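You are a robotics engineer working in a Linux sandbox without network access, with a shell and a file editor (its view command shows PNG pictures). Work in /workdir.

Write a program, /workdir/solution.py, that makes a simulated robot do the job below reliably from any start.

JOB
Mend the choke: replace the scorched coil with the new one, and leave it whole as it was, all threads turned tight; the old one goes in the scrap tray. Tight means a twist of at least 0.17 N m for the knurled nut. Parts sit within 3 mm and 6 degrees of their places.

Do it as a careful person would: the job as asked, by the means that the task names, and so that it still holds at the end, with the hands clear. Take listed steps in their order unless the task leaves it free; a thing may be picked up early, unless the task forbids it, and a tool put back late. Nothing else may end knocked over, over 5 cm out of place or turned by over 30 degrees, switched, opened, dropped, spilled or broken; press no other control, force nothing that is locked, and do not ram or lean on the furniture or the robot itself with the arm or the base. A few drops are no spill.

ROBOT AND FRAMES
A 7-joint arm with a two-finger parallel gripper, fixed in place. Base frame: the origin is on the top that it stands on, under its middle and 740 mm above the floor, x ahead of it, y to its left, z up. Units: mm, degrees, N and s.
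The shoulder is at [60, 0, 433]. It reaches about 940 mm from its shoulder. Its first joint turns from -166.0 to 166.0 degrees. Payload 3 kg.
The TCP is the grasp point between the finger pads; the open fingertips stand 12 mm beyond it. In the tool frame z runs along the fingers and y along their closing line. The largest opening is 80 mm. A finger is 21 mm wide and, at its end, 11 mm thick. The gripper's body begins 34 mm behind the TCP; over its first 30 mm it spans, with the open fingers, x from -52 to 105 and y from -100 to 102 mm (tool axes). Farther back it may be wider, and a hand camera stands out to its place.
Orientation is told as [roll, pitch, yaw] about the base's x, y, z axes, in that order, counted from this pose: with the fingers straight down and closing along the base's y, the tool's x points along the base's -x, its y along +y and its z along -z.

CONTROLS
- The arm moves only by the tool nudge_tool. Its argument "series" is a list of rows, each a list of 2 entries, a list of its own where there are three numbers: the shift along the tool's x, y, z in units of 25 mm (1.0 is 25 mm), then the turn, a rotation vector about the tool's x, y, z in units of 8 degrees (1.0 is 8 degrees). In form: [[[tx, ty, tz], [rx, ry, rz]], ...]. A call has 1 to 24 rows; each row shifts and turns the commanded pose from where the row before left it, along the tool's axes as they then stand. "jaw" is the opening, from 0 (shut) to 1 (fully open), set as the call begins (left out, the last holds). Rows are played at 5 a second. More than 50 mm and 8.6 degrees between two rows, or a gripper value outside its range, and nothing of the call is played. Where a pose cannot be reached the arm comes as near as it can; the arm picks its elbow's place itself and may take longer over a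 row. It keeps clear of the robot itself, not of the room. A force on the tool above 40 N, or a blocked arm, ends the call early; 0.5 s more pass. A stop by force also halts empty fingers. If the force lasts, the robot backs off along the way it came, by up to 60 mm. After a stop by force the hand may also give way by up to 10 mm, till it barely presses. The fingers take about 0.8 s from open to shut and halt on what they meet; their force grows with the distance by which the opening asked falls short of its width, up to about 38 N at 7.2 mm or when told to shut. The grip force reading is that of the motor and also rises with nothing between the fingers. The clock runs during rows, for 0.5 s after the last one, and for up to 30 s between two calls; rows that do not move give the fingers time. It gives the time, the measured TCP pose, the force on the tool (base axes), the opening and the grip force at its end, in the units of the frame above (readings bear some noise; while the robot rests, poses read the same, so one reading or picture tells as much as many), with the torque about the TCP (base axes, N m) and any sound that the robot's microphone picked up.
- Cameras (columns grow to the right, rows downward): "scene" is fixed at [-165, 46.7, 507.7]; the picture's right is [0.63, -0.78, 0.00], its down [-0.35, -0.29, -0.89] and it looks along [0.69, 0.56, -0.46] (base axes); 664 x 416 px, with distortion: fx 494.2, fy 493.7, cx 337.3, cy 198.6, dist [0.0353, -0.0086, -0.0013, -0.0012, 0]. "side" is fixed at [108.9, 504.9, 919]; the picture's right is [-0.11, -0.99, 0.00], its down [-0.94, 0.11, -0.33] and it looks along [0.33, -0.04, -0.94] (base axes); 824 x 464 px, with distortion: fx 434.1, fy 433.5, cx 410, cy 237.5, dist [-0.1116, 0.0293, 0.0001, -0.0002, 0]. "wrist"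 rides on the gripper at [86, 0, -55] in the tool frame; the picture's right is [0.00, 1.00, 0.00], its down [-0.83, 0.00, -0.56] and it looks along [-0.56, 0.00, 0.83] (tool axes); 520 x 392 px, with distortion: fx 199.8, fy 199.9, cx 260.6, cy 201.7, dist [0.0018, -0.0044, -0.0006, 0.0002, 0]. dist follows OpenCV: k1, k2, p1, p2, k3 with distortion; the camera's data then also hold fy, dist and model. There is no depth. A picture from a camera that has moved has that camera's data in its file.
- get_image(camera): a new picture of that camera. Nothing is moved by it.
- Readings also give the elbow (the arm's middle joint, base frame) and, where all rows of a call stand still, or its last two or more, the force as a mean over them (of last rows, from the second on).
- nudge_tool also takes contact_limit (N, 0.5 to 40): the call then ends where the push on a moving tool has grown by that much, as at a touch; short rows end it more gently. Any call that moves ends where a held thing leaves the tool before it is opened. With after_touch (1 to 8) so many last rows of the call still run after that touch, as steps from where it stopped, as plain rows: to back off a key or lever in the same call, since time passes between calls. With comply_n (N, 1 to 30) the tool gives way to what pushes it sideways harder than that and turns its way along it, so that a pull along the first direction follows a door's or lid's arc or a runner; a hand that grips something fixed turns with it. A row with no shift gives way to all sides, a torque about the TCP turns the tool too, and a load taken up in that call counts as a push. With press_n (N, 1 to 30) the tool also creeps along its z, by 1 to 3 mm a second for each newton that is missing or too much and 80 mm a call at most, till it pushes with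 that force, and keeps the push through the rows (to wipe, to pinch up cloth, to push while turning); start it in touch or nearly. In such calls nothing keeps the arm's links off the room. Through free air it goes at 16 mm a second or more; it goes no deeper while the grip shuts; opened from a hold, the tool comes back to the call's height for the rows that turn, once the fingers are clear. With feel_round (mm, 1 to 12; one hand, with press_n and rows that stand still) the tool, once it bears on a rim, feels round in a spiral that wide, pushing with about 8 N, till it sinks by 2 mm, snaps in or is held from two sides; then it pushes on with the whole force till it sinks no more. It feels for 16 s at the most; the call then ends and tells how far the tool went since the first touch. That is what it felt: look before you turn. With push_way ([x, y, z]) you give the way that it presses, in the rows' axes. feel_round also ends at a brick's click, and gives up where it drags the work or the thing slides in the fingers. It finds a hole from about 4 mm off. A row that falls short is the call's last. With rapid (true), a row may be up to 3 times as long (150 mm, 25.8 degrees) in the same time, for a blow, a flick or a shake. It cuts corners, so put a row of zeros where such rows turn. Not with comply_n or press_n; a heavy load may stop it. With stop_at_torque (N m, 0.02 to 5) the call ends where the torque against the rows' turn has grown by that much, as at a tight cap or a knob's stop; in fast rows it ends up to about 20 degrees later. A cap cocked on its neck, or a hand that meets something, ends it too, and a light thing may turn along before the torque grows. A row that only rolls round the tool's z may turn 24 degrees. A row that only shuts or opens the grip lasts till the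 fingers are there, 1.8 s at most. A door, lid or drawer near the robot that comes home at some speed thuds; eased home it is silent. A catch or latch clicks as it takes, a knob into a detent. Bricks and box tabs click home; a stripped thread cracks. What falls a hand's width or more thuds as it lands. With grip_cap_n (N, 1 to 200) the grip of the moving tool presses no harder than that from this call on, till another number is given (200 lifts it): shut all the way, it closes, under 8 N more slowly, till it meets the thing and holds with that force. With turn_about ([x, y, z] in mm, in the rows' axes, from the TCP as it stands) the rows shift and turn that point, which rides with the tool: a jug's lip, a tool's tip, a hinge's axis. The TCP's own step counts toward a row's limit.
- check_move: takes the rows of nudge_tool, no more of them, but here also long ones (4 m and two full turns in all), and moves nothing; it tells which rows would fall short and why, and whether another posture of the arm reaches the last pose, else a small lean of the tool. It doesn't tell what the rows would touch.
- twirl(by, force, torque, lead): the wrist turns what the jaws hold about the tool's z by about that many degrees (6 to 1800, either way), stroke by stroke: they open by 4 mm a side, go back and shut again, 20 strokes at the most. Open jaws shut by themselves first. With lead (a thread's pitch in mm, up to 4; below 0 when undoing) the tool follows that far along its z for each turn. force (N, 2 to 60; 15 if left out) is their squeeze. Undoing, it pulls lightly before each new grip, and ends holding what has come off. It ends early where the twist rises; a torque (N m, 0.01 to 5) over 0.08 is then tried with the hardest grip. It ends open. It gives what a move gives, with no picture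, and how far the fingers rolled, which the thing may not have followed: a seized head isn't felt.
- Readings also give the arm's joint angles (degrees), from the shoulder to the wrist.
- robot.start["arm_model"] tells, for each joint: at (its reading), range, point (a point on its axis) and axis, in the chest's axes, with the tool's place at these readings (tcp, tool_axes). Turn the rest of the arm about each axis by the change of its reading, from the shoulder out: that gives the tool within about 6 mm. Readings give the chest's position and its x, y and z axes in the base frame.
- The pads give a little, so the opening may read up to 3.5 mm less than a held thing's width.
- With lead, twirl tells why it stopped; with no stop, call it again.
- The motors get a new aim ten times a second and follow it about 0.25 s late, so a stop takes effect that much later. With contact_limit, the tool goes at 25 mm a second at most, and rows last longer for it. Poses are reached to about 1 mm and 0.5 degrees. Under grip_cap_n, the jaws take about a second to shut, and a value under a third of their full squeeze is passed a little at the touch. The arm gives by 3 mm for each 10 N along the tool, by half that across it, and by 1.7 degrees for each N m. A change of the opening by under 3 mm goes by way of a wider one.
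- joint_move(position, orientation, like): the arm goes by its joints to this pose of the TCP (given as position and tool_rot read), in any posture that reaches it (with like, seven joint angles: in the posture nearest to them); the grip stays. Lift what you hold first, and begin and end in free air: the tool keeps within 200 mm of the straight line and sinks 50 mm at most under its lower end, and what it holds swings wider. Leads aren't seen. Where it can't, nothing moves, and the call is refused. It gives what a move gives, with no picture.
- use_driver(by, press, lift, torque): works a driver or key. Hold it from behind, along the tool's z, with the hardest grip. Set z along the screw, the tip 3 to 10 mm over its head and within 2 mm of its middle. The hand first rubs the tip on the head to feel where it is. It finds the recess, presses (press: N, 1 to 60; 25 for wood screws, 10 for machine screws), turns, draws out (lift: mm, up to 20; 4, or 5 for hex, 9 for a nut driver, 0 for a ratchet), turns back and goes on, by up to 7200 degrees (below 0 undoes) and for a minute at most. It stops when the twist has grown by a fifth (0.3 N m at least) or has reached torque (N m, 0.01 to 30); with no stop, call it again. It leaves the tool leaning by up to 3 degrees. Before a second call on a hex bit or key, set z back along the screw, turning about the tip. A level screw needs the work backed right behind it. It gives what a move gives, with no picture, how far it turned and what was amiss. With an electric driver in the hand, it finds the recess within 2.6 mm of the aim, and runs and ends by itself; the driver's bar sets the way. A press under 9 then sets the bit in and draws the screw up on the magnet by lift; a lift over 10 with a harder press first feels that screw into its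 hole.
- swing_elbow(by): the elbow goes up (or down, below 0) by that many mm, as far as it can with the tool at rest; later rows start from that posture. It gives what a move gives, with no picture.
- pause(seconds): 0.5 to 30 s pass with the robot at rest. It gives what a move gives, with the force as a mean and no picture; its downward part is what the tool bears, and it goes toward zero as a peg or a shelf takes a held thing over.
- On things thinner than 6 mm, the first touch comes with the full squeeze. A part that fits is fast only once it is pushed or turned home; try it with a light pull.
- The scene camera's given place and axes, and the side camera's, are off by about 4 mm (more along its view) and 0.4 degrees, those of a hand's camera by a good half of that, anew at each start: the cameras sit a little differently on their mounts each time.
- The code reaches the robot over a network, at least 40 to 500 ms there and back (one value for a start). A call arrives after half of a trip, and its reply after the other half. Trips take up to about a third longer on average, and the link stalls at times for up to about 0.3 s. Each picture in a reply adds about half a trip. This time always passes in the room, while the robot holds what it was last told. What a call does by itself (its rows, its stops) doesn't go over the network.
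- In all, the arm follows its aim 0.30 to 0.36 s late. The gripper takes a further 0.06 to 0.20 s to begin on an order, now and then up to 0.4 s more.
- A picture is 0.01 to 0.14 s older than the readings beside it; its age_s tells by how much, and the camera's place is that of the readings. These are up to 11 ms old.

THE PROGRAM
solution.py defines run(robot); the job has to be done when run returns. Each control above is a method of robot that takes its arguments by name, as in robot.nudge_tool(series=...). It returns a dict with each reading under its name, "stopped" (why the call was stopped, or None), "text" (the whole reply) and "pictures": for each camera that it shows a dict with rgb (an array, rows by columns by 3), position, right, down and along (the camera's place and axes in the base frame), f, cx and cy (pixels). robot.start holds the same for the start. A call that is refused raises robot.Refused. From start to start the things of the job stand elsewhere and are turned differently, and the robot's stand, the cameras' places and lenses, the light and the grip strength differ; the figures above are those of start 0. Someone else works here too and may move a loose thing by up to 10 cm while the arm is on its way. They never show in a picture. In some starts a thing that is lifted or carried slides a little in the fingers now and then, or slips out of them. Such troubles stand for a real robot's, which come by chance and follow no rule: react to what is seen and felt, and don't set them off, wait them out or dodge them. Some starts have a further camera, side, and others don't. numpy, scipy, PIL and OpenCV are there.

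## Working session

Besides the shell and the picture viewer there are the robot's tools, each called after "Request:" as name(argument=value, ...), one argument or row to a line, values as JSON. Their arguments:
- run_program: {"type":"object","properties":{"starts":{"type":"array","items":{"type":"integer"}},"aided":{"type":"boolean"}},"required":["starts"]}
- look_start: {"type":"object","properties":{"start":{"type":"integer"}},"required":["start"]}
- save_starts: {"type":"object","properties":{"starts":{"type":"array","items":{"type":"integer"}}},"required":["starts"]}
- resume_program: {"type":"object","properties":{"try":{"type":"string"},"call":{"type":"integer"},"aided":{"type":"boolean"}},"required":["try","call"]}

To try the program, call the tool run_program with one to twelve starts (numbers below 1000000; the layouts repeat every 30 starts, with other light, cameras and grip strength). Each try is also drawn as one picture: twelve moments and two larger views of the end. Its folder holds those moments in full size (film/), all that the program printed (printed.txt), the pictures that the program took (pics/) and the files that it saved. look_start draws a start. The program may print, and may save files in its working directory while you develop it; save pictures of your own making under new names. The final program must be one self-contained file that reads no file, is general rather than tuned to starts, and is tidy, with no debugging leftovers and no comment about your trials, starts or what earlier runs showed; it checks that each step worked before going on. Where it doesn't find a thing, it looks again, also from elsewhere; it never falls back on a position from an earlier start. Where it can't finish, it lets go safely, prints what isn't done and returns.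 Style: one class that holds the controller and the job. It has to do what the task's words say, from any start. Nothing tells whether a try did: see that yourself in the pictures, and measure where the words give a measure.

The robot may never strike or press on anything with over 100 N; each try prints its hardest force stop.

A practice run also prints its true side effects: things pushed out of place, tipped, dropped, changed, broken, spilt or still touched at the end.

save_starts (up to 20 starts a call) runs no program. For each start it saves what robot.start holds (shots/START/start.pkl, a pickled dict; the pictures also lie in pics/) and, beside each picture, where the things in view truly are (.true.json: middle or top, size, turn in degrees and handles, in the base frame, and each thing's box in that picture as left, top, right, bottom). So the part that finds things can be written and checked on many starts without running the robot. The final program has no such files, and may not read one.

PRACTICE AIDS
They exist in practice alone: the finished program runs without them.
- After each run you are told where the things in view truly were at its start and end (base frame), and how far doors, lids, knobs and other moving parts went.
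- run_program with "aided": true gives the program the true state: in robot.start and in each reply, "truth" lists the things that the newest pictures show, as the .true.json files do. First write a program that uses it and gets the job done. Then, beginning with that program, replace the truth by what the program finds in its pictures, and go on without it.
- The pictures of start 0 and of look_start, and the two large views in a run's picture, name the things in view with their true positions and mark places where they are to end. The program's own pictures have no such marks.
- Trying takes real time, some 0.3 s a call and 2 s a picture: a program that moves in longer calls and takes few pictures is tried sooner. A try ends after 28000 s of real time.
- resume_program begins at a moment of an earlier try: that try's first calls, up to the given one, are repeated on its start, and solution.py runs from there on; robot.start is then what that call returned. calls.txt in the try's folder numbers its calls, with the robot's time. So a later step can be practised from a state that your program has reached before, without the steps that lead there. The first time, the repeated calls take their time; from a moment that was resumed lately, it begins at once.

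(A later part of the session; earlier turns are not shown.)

```bash
cd /workdir && sed -n 680,1010p dev/p4_job.py
```

```text
        if righting(in_hand)[1] > 20:
            hands += [(200, leaning(spot(hand), yaw, pitch)) for pitch in LEAN_RANGE[:, 1]]
        elif not np.allclose(in_hand, inverse(part.grip), atol=0.1):
            hands += [(500, upright(UP * 0, yaw) @ part.grip)]
        own = apply(hand @ in_hand, part.points[::4])
        edge = look_up(room(~self.bench), feet[:, None] + own).min(1)
        cost = np.where(edge < 14, np.inf, 3 * np.maximum(45 - edge, 0))
        for tried in part.tried:
            cost += 160 * (np.linalg.norm((feet - spot(tried))[:, :2], axis=1) < 40)
        cost[roll_left(feet, yaw) < 12 + 0.5 * np.linalg.norm(lean_of(hand))] = np.inf
        for most, pose in hands:
            points = np.vstack([own, apply(pose, underside(part.width + 14, 12))])
            points[:, 2] = np.maximum(points[:, 2] - 3, 0.5)
            cost[overreach(pose, feet) > 0] += most
            for price, relief in reliefs:
                left = np.isfinite(cost)
                clash = overlap(relief, feet[left, None] + points) > 0
                cost[left] += np.where(clash, min(price, most), 0)
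        return cost

    def lanes(self, part):
        """Where the bars that come off after a part will pass while it lies on the bench."""
        lanes = np.zeros(GRID.shape[:2], np.uint8)
        for bar in self.bars:
            if bar.park is not None and bar.seat[2] < part.seat[2]:
                ends = [patch(pose, bar.length, bar.width + 30)
                        for pose in (self.seat_of(bar), bar.park)]
                cv2.fillConvexPoly(lanes, cv2.convexHull(cells(np.vstack(ends))), 5)
        return lanes

    def plan_parking(self, part, in_hand, origin, yaws):
        """A clear spot on the bench near the origin, with a clear way to it and little turning;
        None if there is none."""
        relief = self.booked(part)
        reliefs = [(price, spread(relief, by)) for price, by in ((np.inf, 5), (120, 10), (50, 20))]
        reliefs += [(300, spread(self.booked(part, TALL), 10)), (250, self.lanes(part))]
        feet = GRID[::2, ::2][(self.bench & (relief == 0))[::2, ::2]]
        feet = feet[(radius(feet) > 280) & (radius(feet) < 750)]
        cost = np.linalg.norm(feet - at_height(origin, 0), axis=1)
        cost += 3 * np.abs(radius(feet) - radius(feet).clip(330, 660))
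        others = relief_of(self.loose(part)) > 16
        for blocked, wanted, price in ((~self.free, 100, 4), (others, 50, 2)):
            way = look_up(room(blocked), np.linspace(origin, feet, 12))
            cost += price * np.maximum(min(way[0, 0], wanted) - way.min(0), 0)
        best = (np.inf, None)
        for yaw in yaws[0] + np.array(sorted(range(0, 360, 15), key=lambda by: abs(wrap(by)))):
            turning = np.min([np.abs(unwound(feet, yaw) - other) for other in yaws], axis=0)
            total = cost + 0.8 * turning
            near = total < best[0]
            if near.any():
                total = total[near] + self.parking_costs(part, in_hand, feet[near], yaw, reliefs)
                if total.min() < best[0]:
                    best = (total.min(), upright(feet[near][total.argmin()], yaw))
        return best[1]

    def plan_layout(self, ring):
        """Places for all that comes off.  The last bar to come off gets the nearest one, so that
        nothing is carried over the others; on a crowded bench the longest goes first."""
        for bars in (self.bars[::-1], self.bars):
            parts = [*bars, ring, *self.nuts]
            for part in parts:
                part.park = None
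            for part in parts:
                part.park = self.plan_parking(part, inverse(part.grip), spot(self.seat_of(part)),
                                              self.seat_yaws(part))
            if all(part.park is not None for part in parts):
                return
        raise RuntimeError("there is no room on the bench for the parts")

    def find_parking(self, part, in_hand, hand):
        """Keep a part's place if it suits this grip, or else take another; False if none does."""
        if part.park is not None:
            foot, yaw, reliefs = spot(part.park), heading(part.park), [(np.inf, self.booked(part))]
            if self.parking_costs(part, in_hand, foot[None], yaw, reliefs)[0] <= 150:
                return True
        park = self.plan_parking(part, in_hand, spot(hand), [yaw_of(hand)])
        if park is not None:
            part.park = park
        return park is not None

    def plan_grasp(self, part):
        """The grasp that is clear of other things and does most to get the part upright, or None.
        A makeshift one needs a place where the part can be put down again."""
        relief, wide = self.relief(part, 0), spread(self.relief(part, TALL), 10)
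        usual = heading(part.park) if part.park is not None else self.yaw()
        options = []
        for grasp in grasps(part):
            points = apply(grasp.hand, underside(round(grasp.width) + 14))
            lift = max(overlap(relief, points) + 1.5, 0)
            hand = grasp.hand = raised(grasp.hand, lift)
            grasp.price += (2 * righting(inverse(hand) @ grasp.pose)[1]
                            + 20 * (overlap(wide, points) > lift)
                            + 0.04 * abs(wrap(yaw_of(hand) - usual)) + failures(part, hand))
            if lift <= grasp.leeway and grasp.price < 600 and not overreach(hand):
                options.append(grasp)
        for grasp in sorted(options, key=lambda grasp: grasp.price)[:4]:
            in_hand = inverse(grasp.hand) @ grasp.pose
            if grasp.kind == "usual" or self.find_parking(part, in_hand, grasp.hand):
                return grasp
        return None

    def fingertips(self, part, tips, yaws, reliefs):
        """The poses of the shut fingers, with their end at one of these points (best the first),
        that are least in the way, and a price for each."""
        options = []
        for tip, yaw, pitch in product(tips, yaws, range(-30, 46, 15)):
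            if roll_left(tip, yaw) > 25:
                hand = reachable(leaning(tip + 12 * UP, yaw, pitch))
                hand[:3, 3] += tip - apply(hand, [-10 * np.sign(pitch), 0, 12])
                points = apply(hand, underside(0))
                hard, soft = (max(overlap(relief, points), 0) for relief in reliefs)
                price = 0.6 * (180 - tilt(hand)) + apart(tip, tips[0]) + failures(part, hand)
                if hard < 30 and overreach(hand) < 3:
                    options.append((price + 10 * hard + min(soft, 40), hand))
        return sorted(options, key=lambda option: option[0])[:6]

    def crowding(self, part, shifts):
        """What would speak against gripping a part after each of these shifts."""
        relief, waist = spread(self.relief(part, 0), 5), apply(part.pose, part.waist)
        cost = np.full(shifts.shape[:-1], 300.0)
        options = list(grasps(part))
        for grasp in options[::1 + len(options) // 250]:
            highest = raised(grasp.hand, grasp.leeway - 1.5)
            points = apply(highest, underside(round(grasp.width) + 14, 10))
            better = (cost > grasp.price) & (overreach(grasp.hand, shifts) == 0)
            clear = overlap(relief, shifts[better][:, None] + points) <= 0
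            cost[better] = np.where(clear, grasp.price, cost[better])
        cost -= 0.7 * np.minimum(look_up(room(relief > waist[2]), waist + shifts), 90)
        return cost + 3 * np.maximum(40 - look_up(room(~self.bench), waist + shifts), 0)

    def plan_drag(self, part):
        """How the shut fingers can bring a part to where they get round it: by pressing on its top,
        which works best across a bar, or by pushing from behind."""
        reliefs = [self.relief(part, 0), spread(self.relief(part, TALL), 10)]
        own, waist = apply(part.pose, part.points), apply(part.pose, part.waist)
        on_top = self.fingertips(part, tops(part), range(0, 360, 15), reliefs)
        ways, lengths = np.arange(0, 360, 15), np.arange(0, 151, 10)
        shifts = lengths[:, None] * ray(heading(part.pose) + ways)[:, None]
        costs = self.crowding(part, shifts)
        costs = (costs + np.roll(costs, 1, 1) + np.roll(costs, 2, 1)) / 3 + 0.3 * lengths
        costs[:, :3] = np.inf
        best = Record(cost=np.inf)
        for way, steps, cost in zip(ways, shifts, costs):
            facing = heading(part.pose) + way
            lengthwise = 1 if part.threaded else abs(ray(way)[0]) * (not part.round)
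            options = [(price + 20 + 90 * lengthwise, hand, 0) for price, hand in on_top]
            if part.round or way % 90 == 0:
                behind = waist + ray(facing) * (((own - waist) @ ray(facing)).min() - 20)
                tip = at_height(behind, own[:, 2].min() + 3)
                pushers = self.fingertips(part, [tip], facing + np.arange(0, 360, 90), reliefs)
                options += [(price, hand, 8) for price, hand in pushers]
            mark = upright(waist, facing)
            for price, hand, gap in options:
                points = np.vstack([own + UP, apply(hand, underside(0))])
                clashes = (look_up(reliefs[0], steps[:, None] + points) > points[:, 2]).sum(1)
                blocked = (clashes > clashes[0] + 2) | (overreach(hand, steps) > 3)
                total = cost + price + failures(part, mark) + 250 * np.maximum.accumulate(blocked)
                if total.min() < best.cost:
                    best = Record(cost=total.min(), hand=hand, mark=mark, gap=gap,
                                  shift=steps[total.argmin()])
        if best.cost == np.inf:
            raise RuntimeError(f"the {part.name} lies where the fingers cannot get at it")
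        part.tried += [best.hand, best.mark]
        return best

    def plan_scrapping(self, coil, foot):
        """The hand's pose that stands the held coil in the tray, clear of the things round it and
        with the camera clear of the robot."""
        relief = spread(self.relief(self.tray), 15)
        hands = [reachable(standing(coil, self.in_hand, foot, yaw))
                 for yaw in self.yaw() + np.arange(0, 360, 15) if roll_left(foot, yaw) > 10]
        return min(hands, key=lambda hand: (
            abs(yaw_of(hand) - self.yaw()) + 5 * failures(coil, hand)
            + 20 * max(overlap(relief, apply(hand, underside(58, 10))), 0)
            + 4 * max(220 - radius(spot(hand @ self.mount)), 0)))

    def nuts_in_reach(self, centres, yaw, spare=0):
        reach = np.array([radius(centres + ray(yaw) * x) for x in STUDS])
        return (reach.min(0) >= NUT_REACH[0] + spare) & (reach.max(0) <= NUT_REACH[1] - spare)

    def plan_slide(self):
        """Two poses of the choke, after a swing about one end and after a straight shift, that
        bring both nuts within reach by a short and clear way."""
        low, high = room(~self.bench | (relief_of(self.loose()) > 0)), room(~self.free)
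        rim = loop(rectangle(240, 84), 0)[::3, :3]
        least = min(look_up(low, apply(self.choke, rim)).min(), 14)
        best = (np.inf, None)
        for end, twist in product((-120, 120), range(-60, 61, 10)):
            swing = [pivoted(self.choke, [end, 0, 0], UP * by) for by in np.linspace(0, twist, 6)]
            origin, facing = spot(swing[-1]), heading(swing[-1])
            goals = plan_grid(origin, 160, 8).reshape(-1, 3)
            goals = goals[self.nuts_in_reach(goals, facing, 12)]
            if len(goals) and all(look_up(low, apply(pose, rim)).min() >= least for pose in swing):
                shifts, outline = (goals - origin)[:, None], apply(swing[-1], rim)
                left = np.array([look_up(low, share * shifts + outline).min(1)
                                 for share in (0.2, 0.4, 0.6, 0.8, 1)])
                headroom = np.min([look_up(high, goals + ray(facing) * x) for x in STUDS], axis=0)
                cost = (np.linalg.norm(goals - origin, axis=1) + 2.5 * abs(twist) + 30 * bool(twist)
                        + 2 * np.maximum(30 - left[-1], 0) + 4 * np.maximum(60 - headroom, 0))
                cost[left.min(0) < least] = np.inf
                if cost.min() < best[0]:
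                    best = (cost.min(), [swing[-1], upright(goals[cost.argmin()], facing)])
        if best[1] is None:
            raise RuntimeError("there is no room to bring the nuts within reach")
        return best[1]

    # -------------------------------------------------------------------------------- handling

    def haul(self, way, along):
        """Slide the whole choke through these poses by one place on its clamp bar, taking some of
        its weight; a little more on the way out, where the arm sags as it pushes."""
        grips = [hand_at([along, 0, CLAMP_MIDDLE], side) for side in (0, 180)]
        grip = max(grips, key=lambda grip: min(
            10, *(roll_left(spot(pose @ grip), yaw_of(pose @ grip)) for pose in way))
            - 0.01 * abs(yaw_of(way[0] @ grip) - self.yaw()))
        self.travel(lifted_to(way[0] @ grip, 160), jaw=0.55)
        self.check_choke(self.look())
        self.glide(raised(way[0] @ grip, 30), step=20)
        if self.lower(way[0] @ grip, 6, force=6, fine=4):
            raise Setback("the fingers met something beside the clamp bar")
        self.set_jaw(0)
        if abs(self.reading["opening"] - 24) > 4:
            raise Setback("the fingers missed the clamp bar")
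        lift = 11 if radius(spot(way[-1] @ grip)) > radius(spot(self.aim)) else 9
        gripped, poses = self.tool(), route(self.aim, raised(way[0] @ grip, 9), 3)
        for pose in way[1:]:
            poses += route(poses[-1], raised(pose @ grip, lift), 6)
        self.play(poses)
        self.move(lifted_to(self.aim, CLAMP_MIDDLE), 3)
        moved = self.tool() @ inverse(gripped) @ self.choke
        self.choke = upright(at_height(spot(moved), 0), heading(moved))
        self.set_jaw(44)
        self.rise(160)
        self.study_choke()

    def slide(self, goal):
        """Swing the choke by the end that has further to go, and then shift it by its middle."""
        twist = wrap(heading(goal) - heading(self.choke))
        if abs(twist) > 4:
            ways = np.linalg.norm(apply(goal, STUD_FEET) - apply(self.choke, STUD_FEET), axis=1)
            side = np.sign(ways[1] - ways[0])
            self.haul([pivoted(self.choke, [-120 * side, 0, 0], UP * by)
                       for by in np.linspace(0, twist + np.sign(twist), 9)], 65 * side)
        shift = spot(goal) - spot(self.choke)
        if np.linalg.norm(shift) > 6:
            way = [self.choke, frame(shift + 4 * shift / np.linalg.norm(shift)) @ self.choke]
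            places = np.arange(-45, 46, 15)
            reach = radius([apply(pose, np.outer(places, [1, 0, 0])) for pose in way])
            cost = np.abs(places) + 10 * np.abs(reach - reach.clip(320, 765)).sum(0)
            self.haul(way, places[cost.argmin()])

    def bring_in_reach(self):
        if not self.nuts_in_reach(spot(self.choke), heading(self.choke)):
            for goal in self.plan_slide():
                self.trail.append(self.choke)
                self.slide(goal)
            if not self.nuts_in_reach(spot(self.choke), heading(self.choke)):
                raise Setback("the choke did not slide all the way")

    def slide_back(self):
        """Return the choke along the way it came."""
        while len(self.trail) > 1:
            self.slide(self.trail[-1])
            self.trail.pop()
        for home in self.trail * 3:
            self.slide(home)
        if any(apart(spot(self.choke), spot(home)) > 25 for home in self.trail):
            raise Setback("the choke did not slide all the way")

    def close_on(self, part, hand, least, most):
        """Go down round a part and grip it; its width should be between two values."""
        if not self.lower(hand, 4, force=5):
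            self.home_in(hand)
        elif self.aim[2, 3] > hand[2, 3] + 3:
            raise Setback(f"the fingers came down on something at the {part.name}")
        self.set_jaw(0)
        if not least - 3 < self.reading["opening"] < most + 1.8:
            raise Setback(f"the fingers did not close on the {part.name}")

    def take(self, part, hand, pose):
        """Note how a part lies in the hand; the pads have centred and squared it."""
        self.in_hand = inverse(hand) @ pose
        self.in_hand[::2, 3] = spot(inverse(self.tool()) @ pose)[::2]
        self.held, self.held_width, part.place = part, self.reading["opening"], "hand"
        self.held_as_usual = True

    def release(self, place):
        part = self.held
        part.pose, part.place, self.held = self.tool() @ self.in_hand, place, None
        self.set_jaw(self.held_width + 14)

    def foot_height(self):
        return apply(self.tool() @ self.in_hand, self.held.points)[:, 2].min()

    def reach_for_seated(self, part, yaw):
        """Hover over a part on the choke, check that all is in place, and grip it."""
        pose = upright(spot(self.seat_of(part)), yaw)
        self.travel(lifted_to(pose @ part.grip, 160), jaw=(part.width + 14) / 80)
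        self.check_choke(self.look())
        self.close_on(part, pose @ part.grip, part.width, part.width)
        return pose

    def lift_off(self, part):
        wanted = self.yaw() if part.park is None else unwound(spot(part.park), heading(part.park))
        yaw = min(self.seat_yaws(part), key=lambda yaw: abs(yaw - wanted))
        pose = self.reach_for_seated(part, yaw)
        self.take(part, pose @ part.grip, pose)
        part.facing = round(yaw - heading(self.choke))
        if not self.move(raised(self.aim, part.entry - part.seat[2] + 8), 5, contact_limit=20):
            raise Setback(f"the {part.name} is stuck")

    def nut_is_fast(self):
        """Try the gripped nut with a light pull, and go back if it holds."""
        start, height = self.aim, self.reading["position"][2]
        self.move(raised(start, 5), 2.5)
        self.play([self.aim] * 3)
        pull = -self.reading.get("mean force", self.reading["force"])[2]
        fast = pull > 3.5 or self.reading["position"][2] < height + 1.2
        if fast:
            self.move(start, 4)
        return fast

    def unscrew(self, nut):
        stroke = np.ptp(ROLL_RANGE)
        yaw = self.seat_yaws(nut)[0] - stroke
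        self.reach_for_seated(nut, yaw)
        for _ in range(14):
            self.roll(stroke, lead=min(stroke / 360, THREAD - nut.off), jaw=0)
            nut.off = min(nut.off + stroke / 360, THREAD)
            if abs(self.reading["opening"] - nut.width) > 3:
                raise Setback("the fingers lost the nut")
```

```bash
cd /workdir && cat dev/calls.py; echo ------; cat dev/pics.py; echo ------; cat dev/replay.py; echo -----; cat dev/loc.py; echo ----; ls runs/052_start97 runs/052_start97/pics | head -80
```

```text
# calls.py RUN [a b]: calls with the tool's place at each picture
import glob,json,numpy as np,sys
R=f'/workdir/runs/{sys.argv[1]}/'
F=sorted(glob.glob(R+'pics/*_wrist.json'),key=lambda p:int(p.split('/')[-1].split('_')[0]))[1:]
a,b=(int(x) for x in sys.argv[2:4]) if len(sys.argv)>2 else (0,10**9)
k=0; out=[]; t0=0
for l in open(R+'calls.txt'):
    w=l.split(); n,t=int(w[0]),float(w[1]); s=f"{n}:{w[3][0]}{t-t0:.1f}"+(' '+' '.join(w[4:]) if len(w)>4 else ''); t0=t
    if w[3]=='get_image':
        j=json.load(open(F[k])); M=np.array([j['right'],j['down'],j['along']]).T
        ty=M[:,0]; tz=-0.56*M[:,1]+0.83*M[:,2]; tx=np.cross(ty,tz); p=np.array(j['position'])-86*tx+55*tz
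        s+=f" @{t:.0f}s pic{k+1} {p.round().astype(int).tolist()} yaw {np.degrees(np.arctan2(-ty[0],ty[1])):.0f}\n"; k+=1
    if a<=n<=b: out.append(s)
print(' '.join(out))
------
import glob,json,numpy as np,cv2,sys
F=sorted(glob.glob(f'/workdir/runs/{sys.argv[1]}/pics/*_wrist.png'),key=lambda p:int(p.split('/')[-1].split('_')[0]))
ims=[]
for i in map(int,sys.argv[2:]):
    im=cv2.imread(F[i]); cv2.putText(im,f"{i}",(5,20),0,0.7,(0,0,255),2); ims.append(im)
while len(ims)%3: ims.append(ims[0]*0)
cv2.imwrite('/tmp/m.png',np.vstack([np.hstack(ims[k:k+3]) for k in range(0,len(ims),3)]))
------
# offline state from the pictures of an untraced run
exec(open('/workdir/dev/loc.py').read().split('if __name__')[0].split('def judge')[0])
def pic(f):
    p=json.load(open(f)); p['rgb']=np.array(Image.open(f[:-4]+'png').convert('RGB')); return p
def replay(run,first,study,choke,tray,coil):
    R=f'/workdir/runs/{run}/pics/'; n=int(run.split('start')[1])
    F=sorted(glob.glob(R+'*_wrist.json'),key=lambda p:int(p.split('/')[-1].split('_')[0]))
    st=pickle.load(open(f'/workdir/shots/{n%30}/start.pkl','rb')); j=ChokeRepair(Fake(st))
    cam=view_of(pic(F[study[1]])).camera
    ty=cam[:3,0].copy(); ty[2]=0; ty/=np.linalg.norm(ty); tz=-UP; tx=np.cross(ty,tz)
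    T=frame(spot(cam)-86*tx+55*tz,np.c_[tx,ty,tz]); j.mount=inverse(T)@cam; m0=j.mount.copy()
    def V(i,op=80):
        v=view_of(pic(F[i])); v.tool=v.camera@inverse(m0); v.camera=v.tool@j.mount; mask_hand(v,v.tool,op); return v
    S=[V(i) for i in first]; j.choke=choke
    f=fit([S[first.index(i)] for i in study],j.assembly(),j.choke,(5,5,0,0,0,3),(),MOUNT_SLACK,spans=(14,8,4,2.5)); j.choke=f.pose; j.reseat_camera(f.mount,S)
    j.views=S; j.tray.pose=tray; j.new_coil.pose=coil; j.tray.place=j.new_coil.place='bench'
    j.bench,j.free=map_bench(S,j.scene(),spot(j.choke))
    return j,V
def put(j,T): j.aim=j.robot.T=T; j.reading=j.robot.nudge_tool([])
-----
# offline test of locate on the drop runs
exec(open('/workdir/dev/mock.py').read())
import json,os
from PIL import Image
sys.path.insert(0,'/workdir/dev'); from mont import mont,lab
_src=open('/workdir/dev/vt.py').read(); exec(_src[_src.index('DOWN=np'):_src.index("exec(open('/workdir/dev/p2")])
_src=open('/workdir/dev/rl.py').read(); exec(_src[_src.index('def rload'):])
def state(run,e):
    j=setup(run); j.choke=e['choke']; j.mount=e['mount']
    for p,(n,pl,po,off) in zip(j.parts,e['parts']): p.name,p.place,p.pose,p.off=n,pl,po,off
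    return j
def cases(run):
    V=rload(run,lambda e:'lost' in e); out={}
    for v in V.values(): out.setdefault(v.e['lost'],[]).append(v)
    for i,vs in out.items():
        j=state(run,vs[0].e); yield j,j.parts[i],vs
def judge(part,pose,vs):
    names=[part.name] if 'coil' not in part.name else ['new coil','scorched coil']
    T=[t for v in vs for t in v.T if t['name'] in names]
    if not T: return 'unseen',False
    c=apply(pose,[0,0,part.height/2]); t=min(T,key=lambda t:np.linalg.norm(c-t['centre']))
    tl=t['tilt'] if part.threaded else min(t['tilt'],180-t['tilt']); my=tilt(pose) if part.threaded else min(tilt(pose),180-tilt(pose))
    ok=np.linalg.norm(c-t['centre'])<3.5 and abs(tl-my)<12
    return f"err {c-t['centre']} tilt {my:.0f}/{tl} z {t['centre'][2]:.0f}",ok
----
runs/052_start97:
calls.txt
film
film.png
pics
printed.txt
solution.py

runs/052_start97/pics:
000_scene.json
000_scene.png
000_side.json
000_side.png
000_wrist.json
000_wrist.png
005_wrist.json
005_wrist.png
008_wrist.json
008_wrist.png
012_wrist.json
012_wrist.png
015_wrist.json
015_wrist.png
019_wrist.json
019_wrist.png
022_wrist.json
022_wrist.png
025_wrist.json
025_wrist.png
029_wrist.json
029_wrist.png
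033_wrist.json
033_wrist.png
068_wrist.json
068_wrist.png
072_wrist.json
072_wrist.png
075_wrist.json
075_wrist.png
079_wrist.json
079_wrist.png
082_wrist.json
082_wrist.png
085_wrist.json
085_wrist.png
088_wrist.json
088_wrist.png
092_wrist.json
092_wrist.png
106_wrist.json
106_wrist.png
110_wrist.json
110_wrist.png
113_wrist.json
113_wrist.png
116_wrist.json
116_wrist.png
119_wrist.json
119_wrist.png
122_wrist.json
122_wrist.png
125_wrist.json
125_wrist.png
128_wrist.json
128_wrist.png
132_wrist.json
132_wrist.png
135_wrist.json
135_wrist.png
138_wrist.json
138_wrist.png
141_wrist.json
141_wrist.png
144_wrist.json
144_wrist.png
147_wrist.json
147_wrist.png
150_wrist.json
150_wrist.png
153_wrist.json
```

```bash
cd /workdir && cat dev/p2_parts.py; sed -n 1,140p dev/p3_map.py
```

```text
# --------------------------------------------------------------------------------------- parts

FINGERS_DOWN = np.diag([-1.0, 1.0, -1.0])
LEGS = (-60.0, 0.0, 60.0)
STUDS = (-102.0, 102.0)
CORE = [block(240, 84, 0, 8), block(150, 26, 8, 22),
        *(drum(5.5, 8, 113, x) for x in STUDS), *(drum(20, 22, 67, x) for x in LEGS),
        *(drum(4.8, 67, 88, x) for x in (LEGS[0], LEGS[2]))]
TRAY = [block(120, 120, 0, 30, corner=4, rim=5, hollow=26)]
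NUT = [drum(24.2, 8, 20, bore=7), drum(14, 0, 8, bore=7)]
CLAMP = [block(226, 23.8, 0, 10, corner=5, holes=(102, 8))]
INSULATOR = [block(150, 22, 0, 10, corner=1.5, holes=(60, 7))]
YOKE = [block(150, 26, 0, 14, holes=(60, 7))]
RING = [drum(34, 0, 11, bore=24)]
COIL = [drum(44, 0, 34, bore=23.4)]


def part(name, solids, size, grip, seat, entry, tint):
    """size is length, width and height, grip the TCP's height over the foot, seat the foot's x
    and z in the choke, entry the foot's height as the holes meet their posts, and tint a test of
    the top's red, green and blue.  The long bar is held off its middle, so that the camera sees
    one of its holes.  place is "seat", "hand", "bench", "tray", "astray" or "lost"."""
    length, width, height = size
    across = np.linspace(-0.3, 0.3, 15) * length * (length != width)
    face = np.c_[across, np.zeros(15), np.full(15, height)]
    if length == width:
        face += ray(np.arange(15) * 24) * 0.42 * width
    return Record(name=name, solids=solids, length=length, width=width, height=height,
                  round=length == width, threaded=solids is NUT, tint=tint, face=face,
                  points=np.vstack([solid.edges[:, :3] for solid in solids]),
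                  waist=UP * (solids[0].low + solids[0].high) / 2,
                  grip=frame([-12 * (length > 200), 0, grip], FINGERS_DOWN),
                  seat=np.array([seat[0], 0.0, seat[1]]), entry=entry,
                  place="seat", pose=None, park=None, facing=None, off=0.0, tried=[], doubts=0)


def nut_on(stud):
    return part("knurled nut", NUT, (24.2, 24.2, 20), 15.5, (stud, 101), 113,
                lambda r, g, b: (g > 1.15 * b) & (r - g < 1.2 * (g - b)))


def coil_on(leg, name):
    return part(name, COIL, (44, 44, 34), 36, (leg, 22), 67,
                lambda r, g, b: (r > 1.4 * b) & (g > 1.25 * b))


def ring_on(leg):
    return part("spacer ring", RING, (34, 34, 11), 13.5, (leg, 56), 67,
                lambda r, g, b: (r < 1.25 * g) & (g < 1.55 * b))


def bars():
    """From the top down."""
    return [
        part("clamp bar", CLAMP, (226, 24, 10), 13.5, (0, 91), 113, lambda r, g, b: r < 1.3 * b),
        part("insulating bar", INSULATOR, (150, 22, 10), 13.5, (0, 81), 88,
             lambda r, g, b: r > 1.2 * g),
        part("iron yoke", YOKE, (150, 26, 14), 14, (0, 67), 88, lambda r, g, b: r < 1.12 * g),
    ]


def scrap_tray():
    return part("scrap tray", TRAY, (120, 120.1, 30), 0, (0, 0), 0, lambda r, g, b: r > 1.25 * g)


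def alike(part, pose):
    """The poses that a part's symmetry makes the same as this one."""
    if part.round and 10 < tilt(pose) < 170:
        pose = pose @ upright(UP * 0, np.degrees(np.arctan2(pose[2, 1], pose[2, 0])))
    sides = [pose] if part.threaded else [pose, pivoted(pose, part.waist, [0, 180, 0])]
    return [side @ upright(UP * 0, spin) for side in sides
            for spin in range(0, 360, 15 if part.round else 180)]


def nearest_alike(part, pose, other):
    return min(alike(part, pose), key=lambda pose: np.abs(pose - other)[:3, :3].max())


def swapped(pose, other):
    """Whether a bar has its ends the other way round in one pose than in the other."""
    return pose[:3, 0] @ other[:3, 0] < 0


def attitudes(part):
    """The ways a part may come to rest, its waist over the origin, and the yaws that differ."""
    if part.round:
        leans = [([0, pitch, 0], range(0, 360, 20) if pitch % 180 else [0])
                 for pitch in range(0, 181 if part.threaded else 91, 18)]
    else:
        leans = [([roll, 0, 0], range(0, 180, 3)) for roll in (0, 22, 90, -22)]
        leans += [([0, pitch, 0], range(0, 360, 3)) for pitch in (5, 12, 22)]
    poses = [(frame(UP * 0, turn(lean)) @ frame(-part.waist), yaws) for lean, yaws in leans]
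    return [(raised(pose, -apply(pose, part.points)[:, 2].min()), yaws) for pose, yaws in poses]


# ----------------------------------------------------------------------------------- bench map

CELL = 5.0
GRID = plan_grid((0, 0), 1000, CELL)


def cells(points):
    """Column and row in GRID of each point."""
    index = ((np.asarray(points)[..., :2] - GRID[0, 0, :2]) / CELL).round().astype(np.int32)
    return index.clip(0, len(GRID) - 1)


def look_up(plan, points):
    index = cells(points)
    return plan[index[..., 1], index[..., 0]]


def patch(pose, length, width, ahead=0.0):
    """Points that fill a rectangle in a pose's frame, its middle that far along x."""
    x, y = np.meshgrid(np.linspace(-length / 2, length / 2, int(length / 3) + 2) + ahead,
                       np.linspace(-width / 2, width / 2, int(width / 3) + 2))
    return apply(pose, np.c_[x.ravel(), y.ravel(), np.zeros(x.size)])


def stamp(points):
    plan = np.zeros(GRID.shape[:2], bool)
    index = cells(points)
    plan[index[:, 1], index[:, 0]] = True
    return plan


def room(blocked):
    """How far each cell is from the nearest blocked one."""
    return cv2.distanceTransform((~blocked).astype(np.uint8), cv2.DIST_L2, 5) * CELL


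def closed(plan, gap):
    return room(room(plan) > gap) > gap


def relief_of(body):
    """How high a body stands on each cell."""
    relief = np.zeros(GRID.shape[:2], np.float32)
    for pose, solid in body:
        points = apply(pose, solid.edges[:, :3])
        index = cells(points)
        top = float(points[:, 2].max() - solid.hollow)
        relief = np.maximum(relief, cv2.fillConvexPoly(0 * relief, cv2.convexHull(index), top))
        np.maximum.at(relief, (index[:, 1], index[:, 0]), points[:, 2])
    return relief


def spread(relief, by):
    size = 2 * round(by / CELL) + 1
    return cv2.dilate(relief, cv2.getStructuringElement(cv2.MORPH_ELLIPSE, (size, size)))


def overlap(relief, points):
    """How far a set of points has to rise to be clear of the relief."""
    return (look_up(relief, points) - points[..., 2]).max(-1)


def ground_in(view, seeds, body):
    """Three masks of a picture: bare bench or floor (wide smooth areas of about the seed points'
    colour), what the known body covers, and sharp edges."""
    covered = np.zeros_like(view.clear)
    for pose, solid in body:
        where = project(view, apply(pose, solid.edges[:, :3]))
        where = where[(where != -99).all(1)]
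        if len(where):
            cv2.fillConvexPoly(covered, cv2.convexHull(where.round().astype(np.int32)), 1)
    covered = cv2.dilate(covered, np.ones((9, 9), np.uint8))
    tone = np.log(view.image + 20)
    fine = cv2.GaussianBlur(tone, (0, 0), 0.7) - cv2.GaussianBlur(tone, (0, 0), 4)
    slope = sum(cv2.Sobel(fine, cv2.CV_32F, *order, scale=1 / 8) ** 2 for order in ((1, 0), (0, 1)))
    slope = np.sqrt(slope.mean(2))
    smooth = cv2.erode(((slope < 0.016) & (view.clear > covered)).astype(np.uint8), np.ones((3, 3)))
    _, labels, stats, _ = cv2.connectedComponentsWithStats(smooth, connectivity=4)
    where = project(view, seeds)
    tones = sample(tone, where)[sample(smooth, where, cv2.INTER_NEAREST, cv2.BORDER_CONSTANT) > 0]
    if len(tones) < 20:
        return None
    bare, off = np.zeros_like(covered), tone - np.median(tones, axis=0)
    for label in 1 + np.flatnonzero(stats[1:, cv2.CC_STAT_AREA] > 800):
        typical = np.median(off[labels == label], axis=0)
        if np.ptp(typical) < 0.16 and -0.4 < typical.mean() < 0.32 - 2 * np.ptp(typical):
            bare[labels == label] = 1
    bare[off.mean(2) < -0.55] = 0
    return cv2.dilate(bare, np.ones((5, 5))), covered, (slope > 0.011).astype(np.uint8)


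def inside_rim(rim, inside):
    """The cells on the same side as a point of each long straight line in the rim."""
    result = None
    for _ in range(3):
        lines = cv2.HoughLines(rim.astype(np.uint8), 1, np.pi / 720, 45)
        if lines is None:
            break
        reach, angle = lines[0, 0]
        side = (GRID - GRID[0, 0]) @ ray(np.degrees(angle)) - reach * CELL
        side *= np.sign(look_up(side, inside))
        rim = rim & (np.abs(side) > 4 * CELL)
        result = side > 0 if result is None else result & (side > 0)
    return result


def map_bench(views, body, inside):
    """Where the bench can take a part, and where nothing but the known body stands up from it.
    A place in the air is free if a picture shows bare ground, or that body, behind it.  A plain
    wall looks the same, so both are trusted only near the body."""
    distance = room(relief_of(body) > 0)
    seeds = GRID[(distance > 10) & (distance < 30)]
    counts = np.zeros(GRID.shape[:2] + (3,))
    through = {40: np.zeros(GRID.shape[:2], bool), 85: np.zeros(GRID.shape[:2], bool)}
    for view in views:
        masks = ground_in(view, seeds, body)
        if masks is None:
            continue
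        bare, covered, sharp = masks
        open_to_view = view.clear > covered
        shown = np.dstack([bare, sharp & open_to_view, open_to_view])
        eye = spot(view.camera)
        steep = np.linalg.norm(GRID - at_height(eye, 0), axis=2, keepdims=True) < 1.5 * eye[2]
        counts += steep * sample(shown, project(view, GRID), cv2.INTER_NEAREST, cv2.BORDER_CONSTANT)
        for height, free in through.items():
            where = project(view, GRID + UP * height)
            free |= sample(bare | covered, where, cv2.INTER_NEAREST, cv2.BORDER_CONSTANT) > 0
    bare, sharp = (counts[..., i] / np.maximum(counts[..., 2], 1) for i in (0, 1))
    bench = closed((bare > 0.45) | (distance < 18), 10)
    within = inside_rim((sharp > 0.55) & (cv2.blur(sharp, (13, 13)) < 0.42) & bench, inside)
    bench &= distance < 70 if within is None else within & (distance < 220)
    labels = cv2.connectedComponents(bench.astype(np.uint8), connectivity=4)[1]
    free = closed(through[40] & through[85], 10) & (distance < 320)
    return labels == look_up(labels, inside), free
```

```bash
cd /workdir && python3 dev/calls.py 052_start97 28 135; python3 dev/pics.py 052_start97 9 10 11 12 13 14 15 16 17
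```

```text
28:n1.8 29:n4.0 30:n4.1 31:n4.4 32:n4.1 33:n4.3 34:n4.0 35:n4.5 36:n4.0 37:n4.3 38:n4.7 39:n4.4 40:n4.1 41:n4.4 42:n4.1 43:n4.2 44:n1.5 45:n1.6 46:n1.9 47:n2.7 48:n1.9 49:n1.5 50:n1.9 51:g0.4 @143s pic10 [529, 30, 166] yaw -171
 52:n2.1 53:n1.2 54:g0.4 @147s pic11 [530, 30, 166] yaw 99
 55:n2.1 56:n1.3 57:g0.4 @150s pic12 [531, 31, 166] yaw 9
 58:n2.0 59:n1.3 60:g0.4 @154s pic13 [531, 30, 166] yaw -81
 61:n21.5 62:g0.4 @176s pic14 [580, -80, 166] yaw -94
 63:n2.0 64:n1.3 65:g0.4 @180s pic15 [581, -79, 165] yaw -4
 66:n2.0 67:n1.3 68:g0.4 @184s pic16 [581, -78, 166] yaw 86
 69:n2.1 70:n1.2 71:g0.5 @187s pic17 [580, -79, 166] yaw 176
 72:n22.3 73:n1.7 74:n5.9 75:n2.0 76:n2.0 77:n2.0 78:n1.9 79:n1.8 80:n1.8 81:n1.7 82:n1.8 83:g0.4 @233s pic18 [700, -110, 167] yaw -95
 84:n2.1 85:n1.2 86:g0.5 @236s pic19 [701, -109, 167] yaw -5
 87:n2.0 88:n1.3 89:g0.4 @240s pic20 [700, -108, 167] yaw 85
 90:n2.1 91:n1.2 92:g0.4 @244s pic21 [700, -109, 166] yaw 175
 93:n25.3 94:g0.4 @270s pic22 [689, -50, 165] yaw -180
 95:n2.0 96:n1.3 97:g0.4 @273s pic23 [690, -50, 166] yaw 91
 98:n2.0 99:n1.3 100:g0.4 @277s pic24 [691, -50, 166] yaw 1
 101:n3.0 102:n1.2 103:g0.4 @282s pic25 [690, -50, 166] yaw -89
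 104:n11.1 105:n1.6 106:g0.5 @295s pic26 [700, -150, 332] yaw -98
 107:n2.2 108:n1.3 109:g0.4 @299s pic27 [701, -149, 332] yaw -8
 110:n2.0 111:n1.3 112:g0.4 @302s pic28 [700, -148, 331] yaw 82
 113:n2.1 114:n1.2 115:g0.5 @306s pic29 [700, -149, 331] yaw 172
 116:n13.7 117:g0.4 @320s pic30 [394, 35, 166] yaw -169
 118:n2.0 119:n1.3 120:g0.4 @324s pic31 [395, 36, 166] yaw 101
 121:n2.0 122:n1.3 123:g0.4 @328s pic32 [397, 36, 166] yaw 11
 124:n2.0 125:n1.3 126:g0.4 @331s pic33 [397, 35, 165] yaw -79
 127:n9.2 128:n3.3 129:g0.4 @344s pic34 [700, -110, 200] yaw -95
 130:n2.8 131:j5.2 132:n1.8 133:n3.3 134:g0.4 @358s pic35 [701, -109, 202] yaw -5
 135:n2.1
```

View /tmp/m.png

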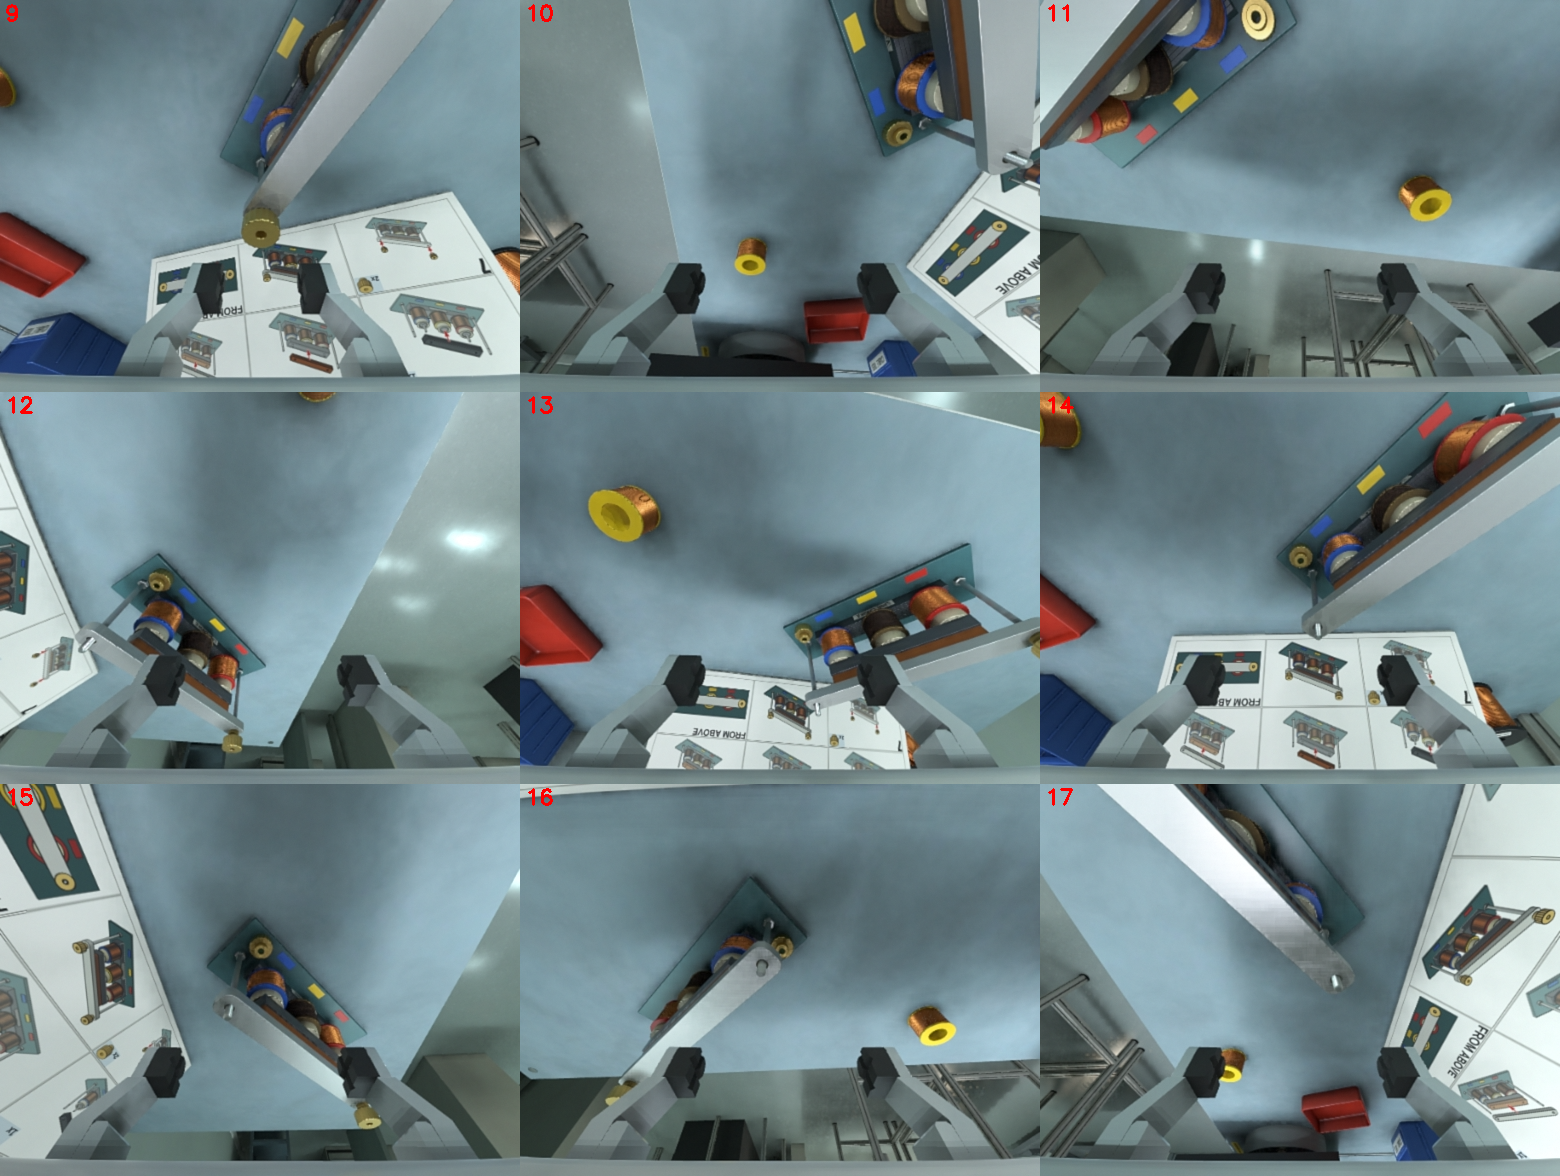

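```bash
cd /workdir && python3 dev/pics.py 052_start97 18 19 20 21 22 23 24 25 26 27 28 29; cat runs/052_start97/printed.txt | head -30; sed -n 72,83p runs/052_start97/calls.txt
```

```text
Not done: taking off the knurled nut, and all that follows it: the knurled nut is nowhere to be seen.
72 209.6 s nudge_tool
73 211.3 s nudge_tool
74 217.2 s nudge_tool
75 219.2 s nudge_tool
76 221.2 s nudge_tool
77 223.2 s nudge_tool
78 225.1 s nudge_tool
79 226.9 s nudge_tool
80 228.7 s nudge_tool
81 230.4 s nudge_tool
82 232.2 s nudge_tool
83 232.6 s get_image
```

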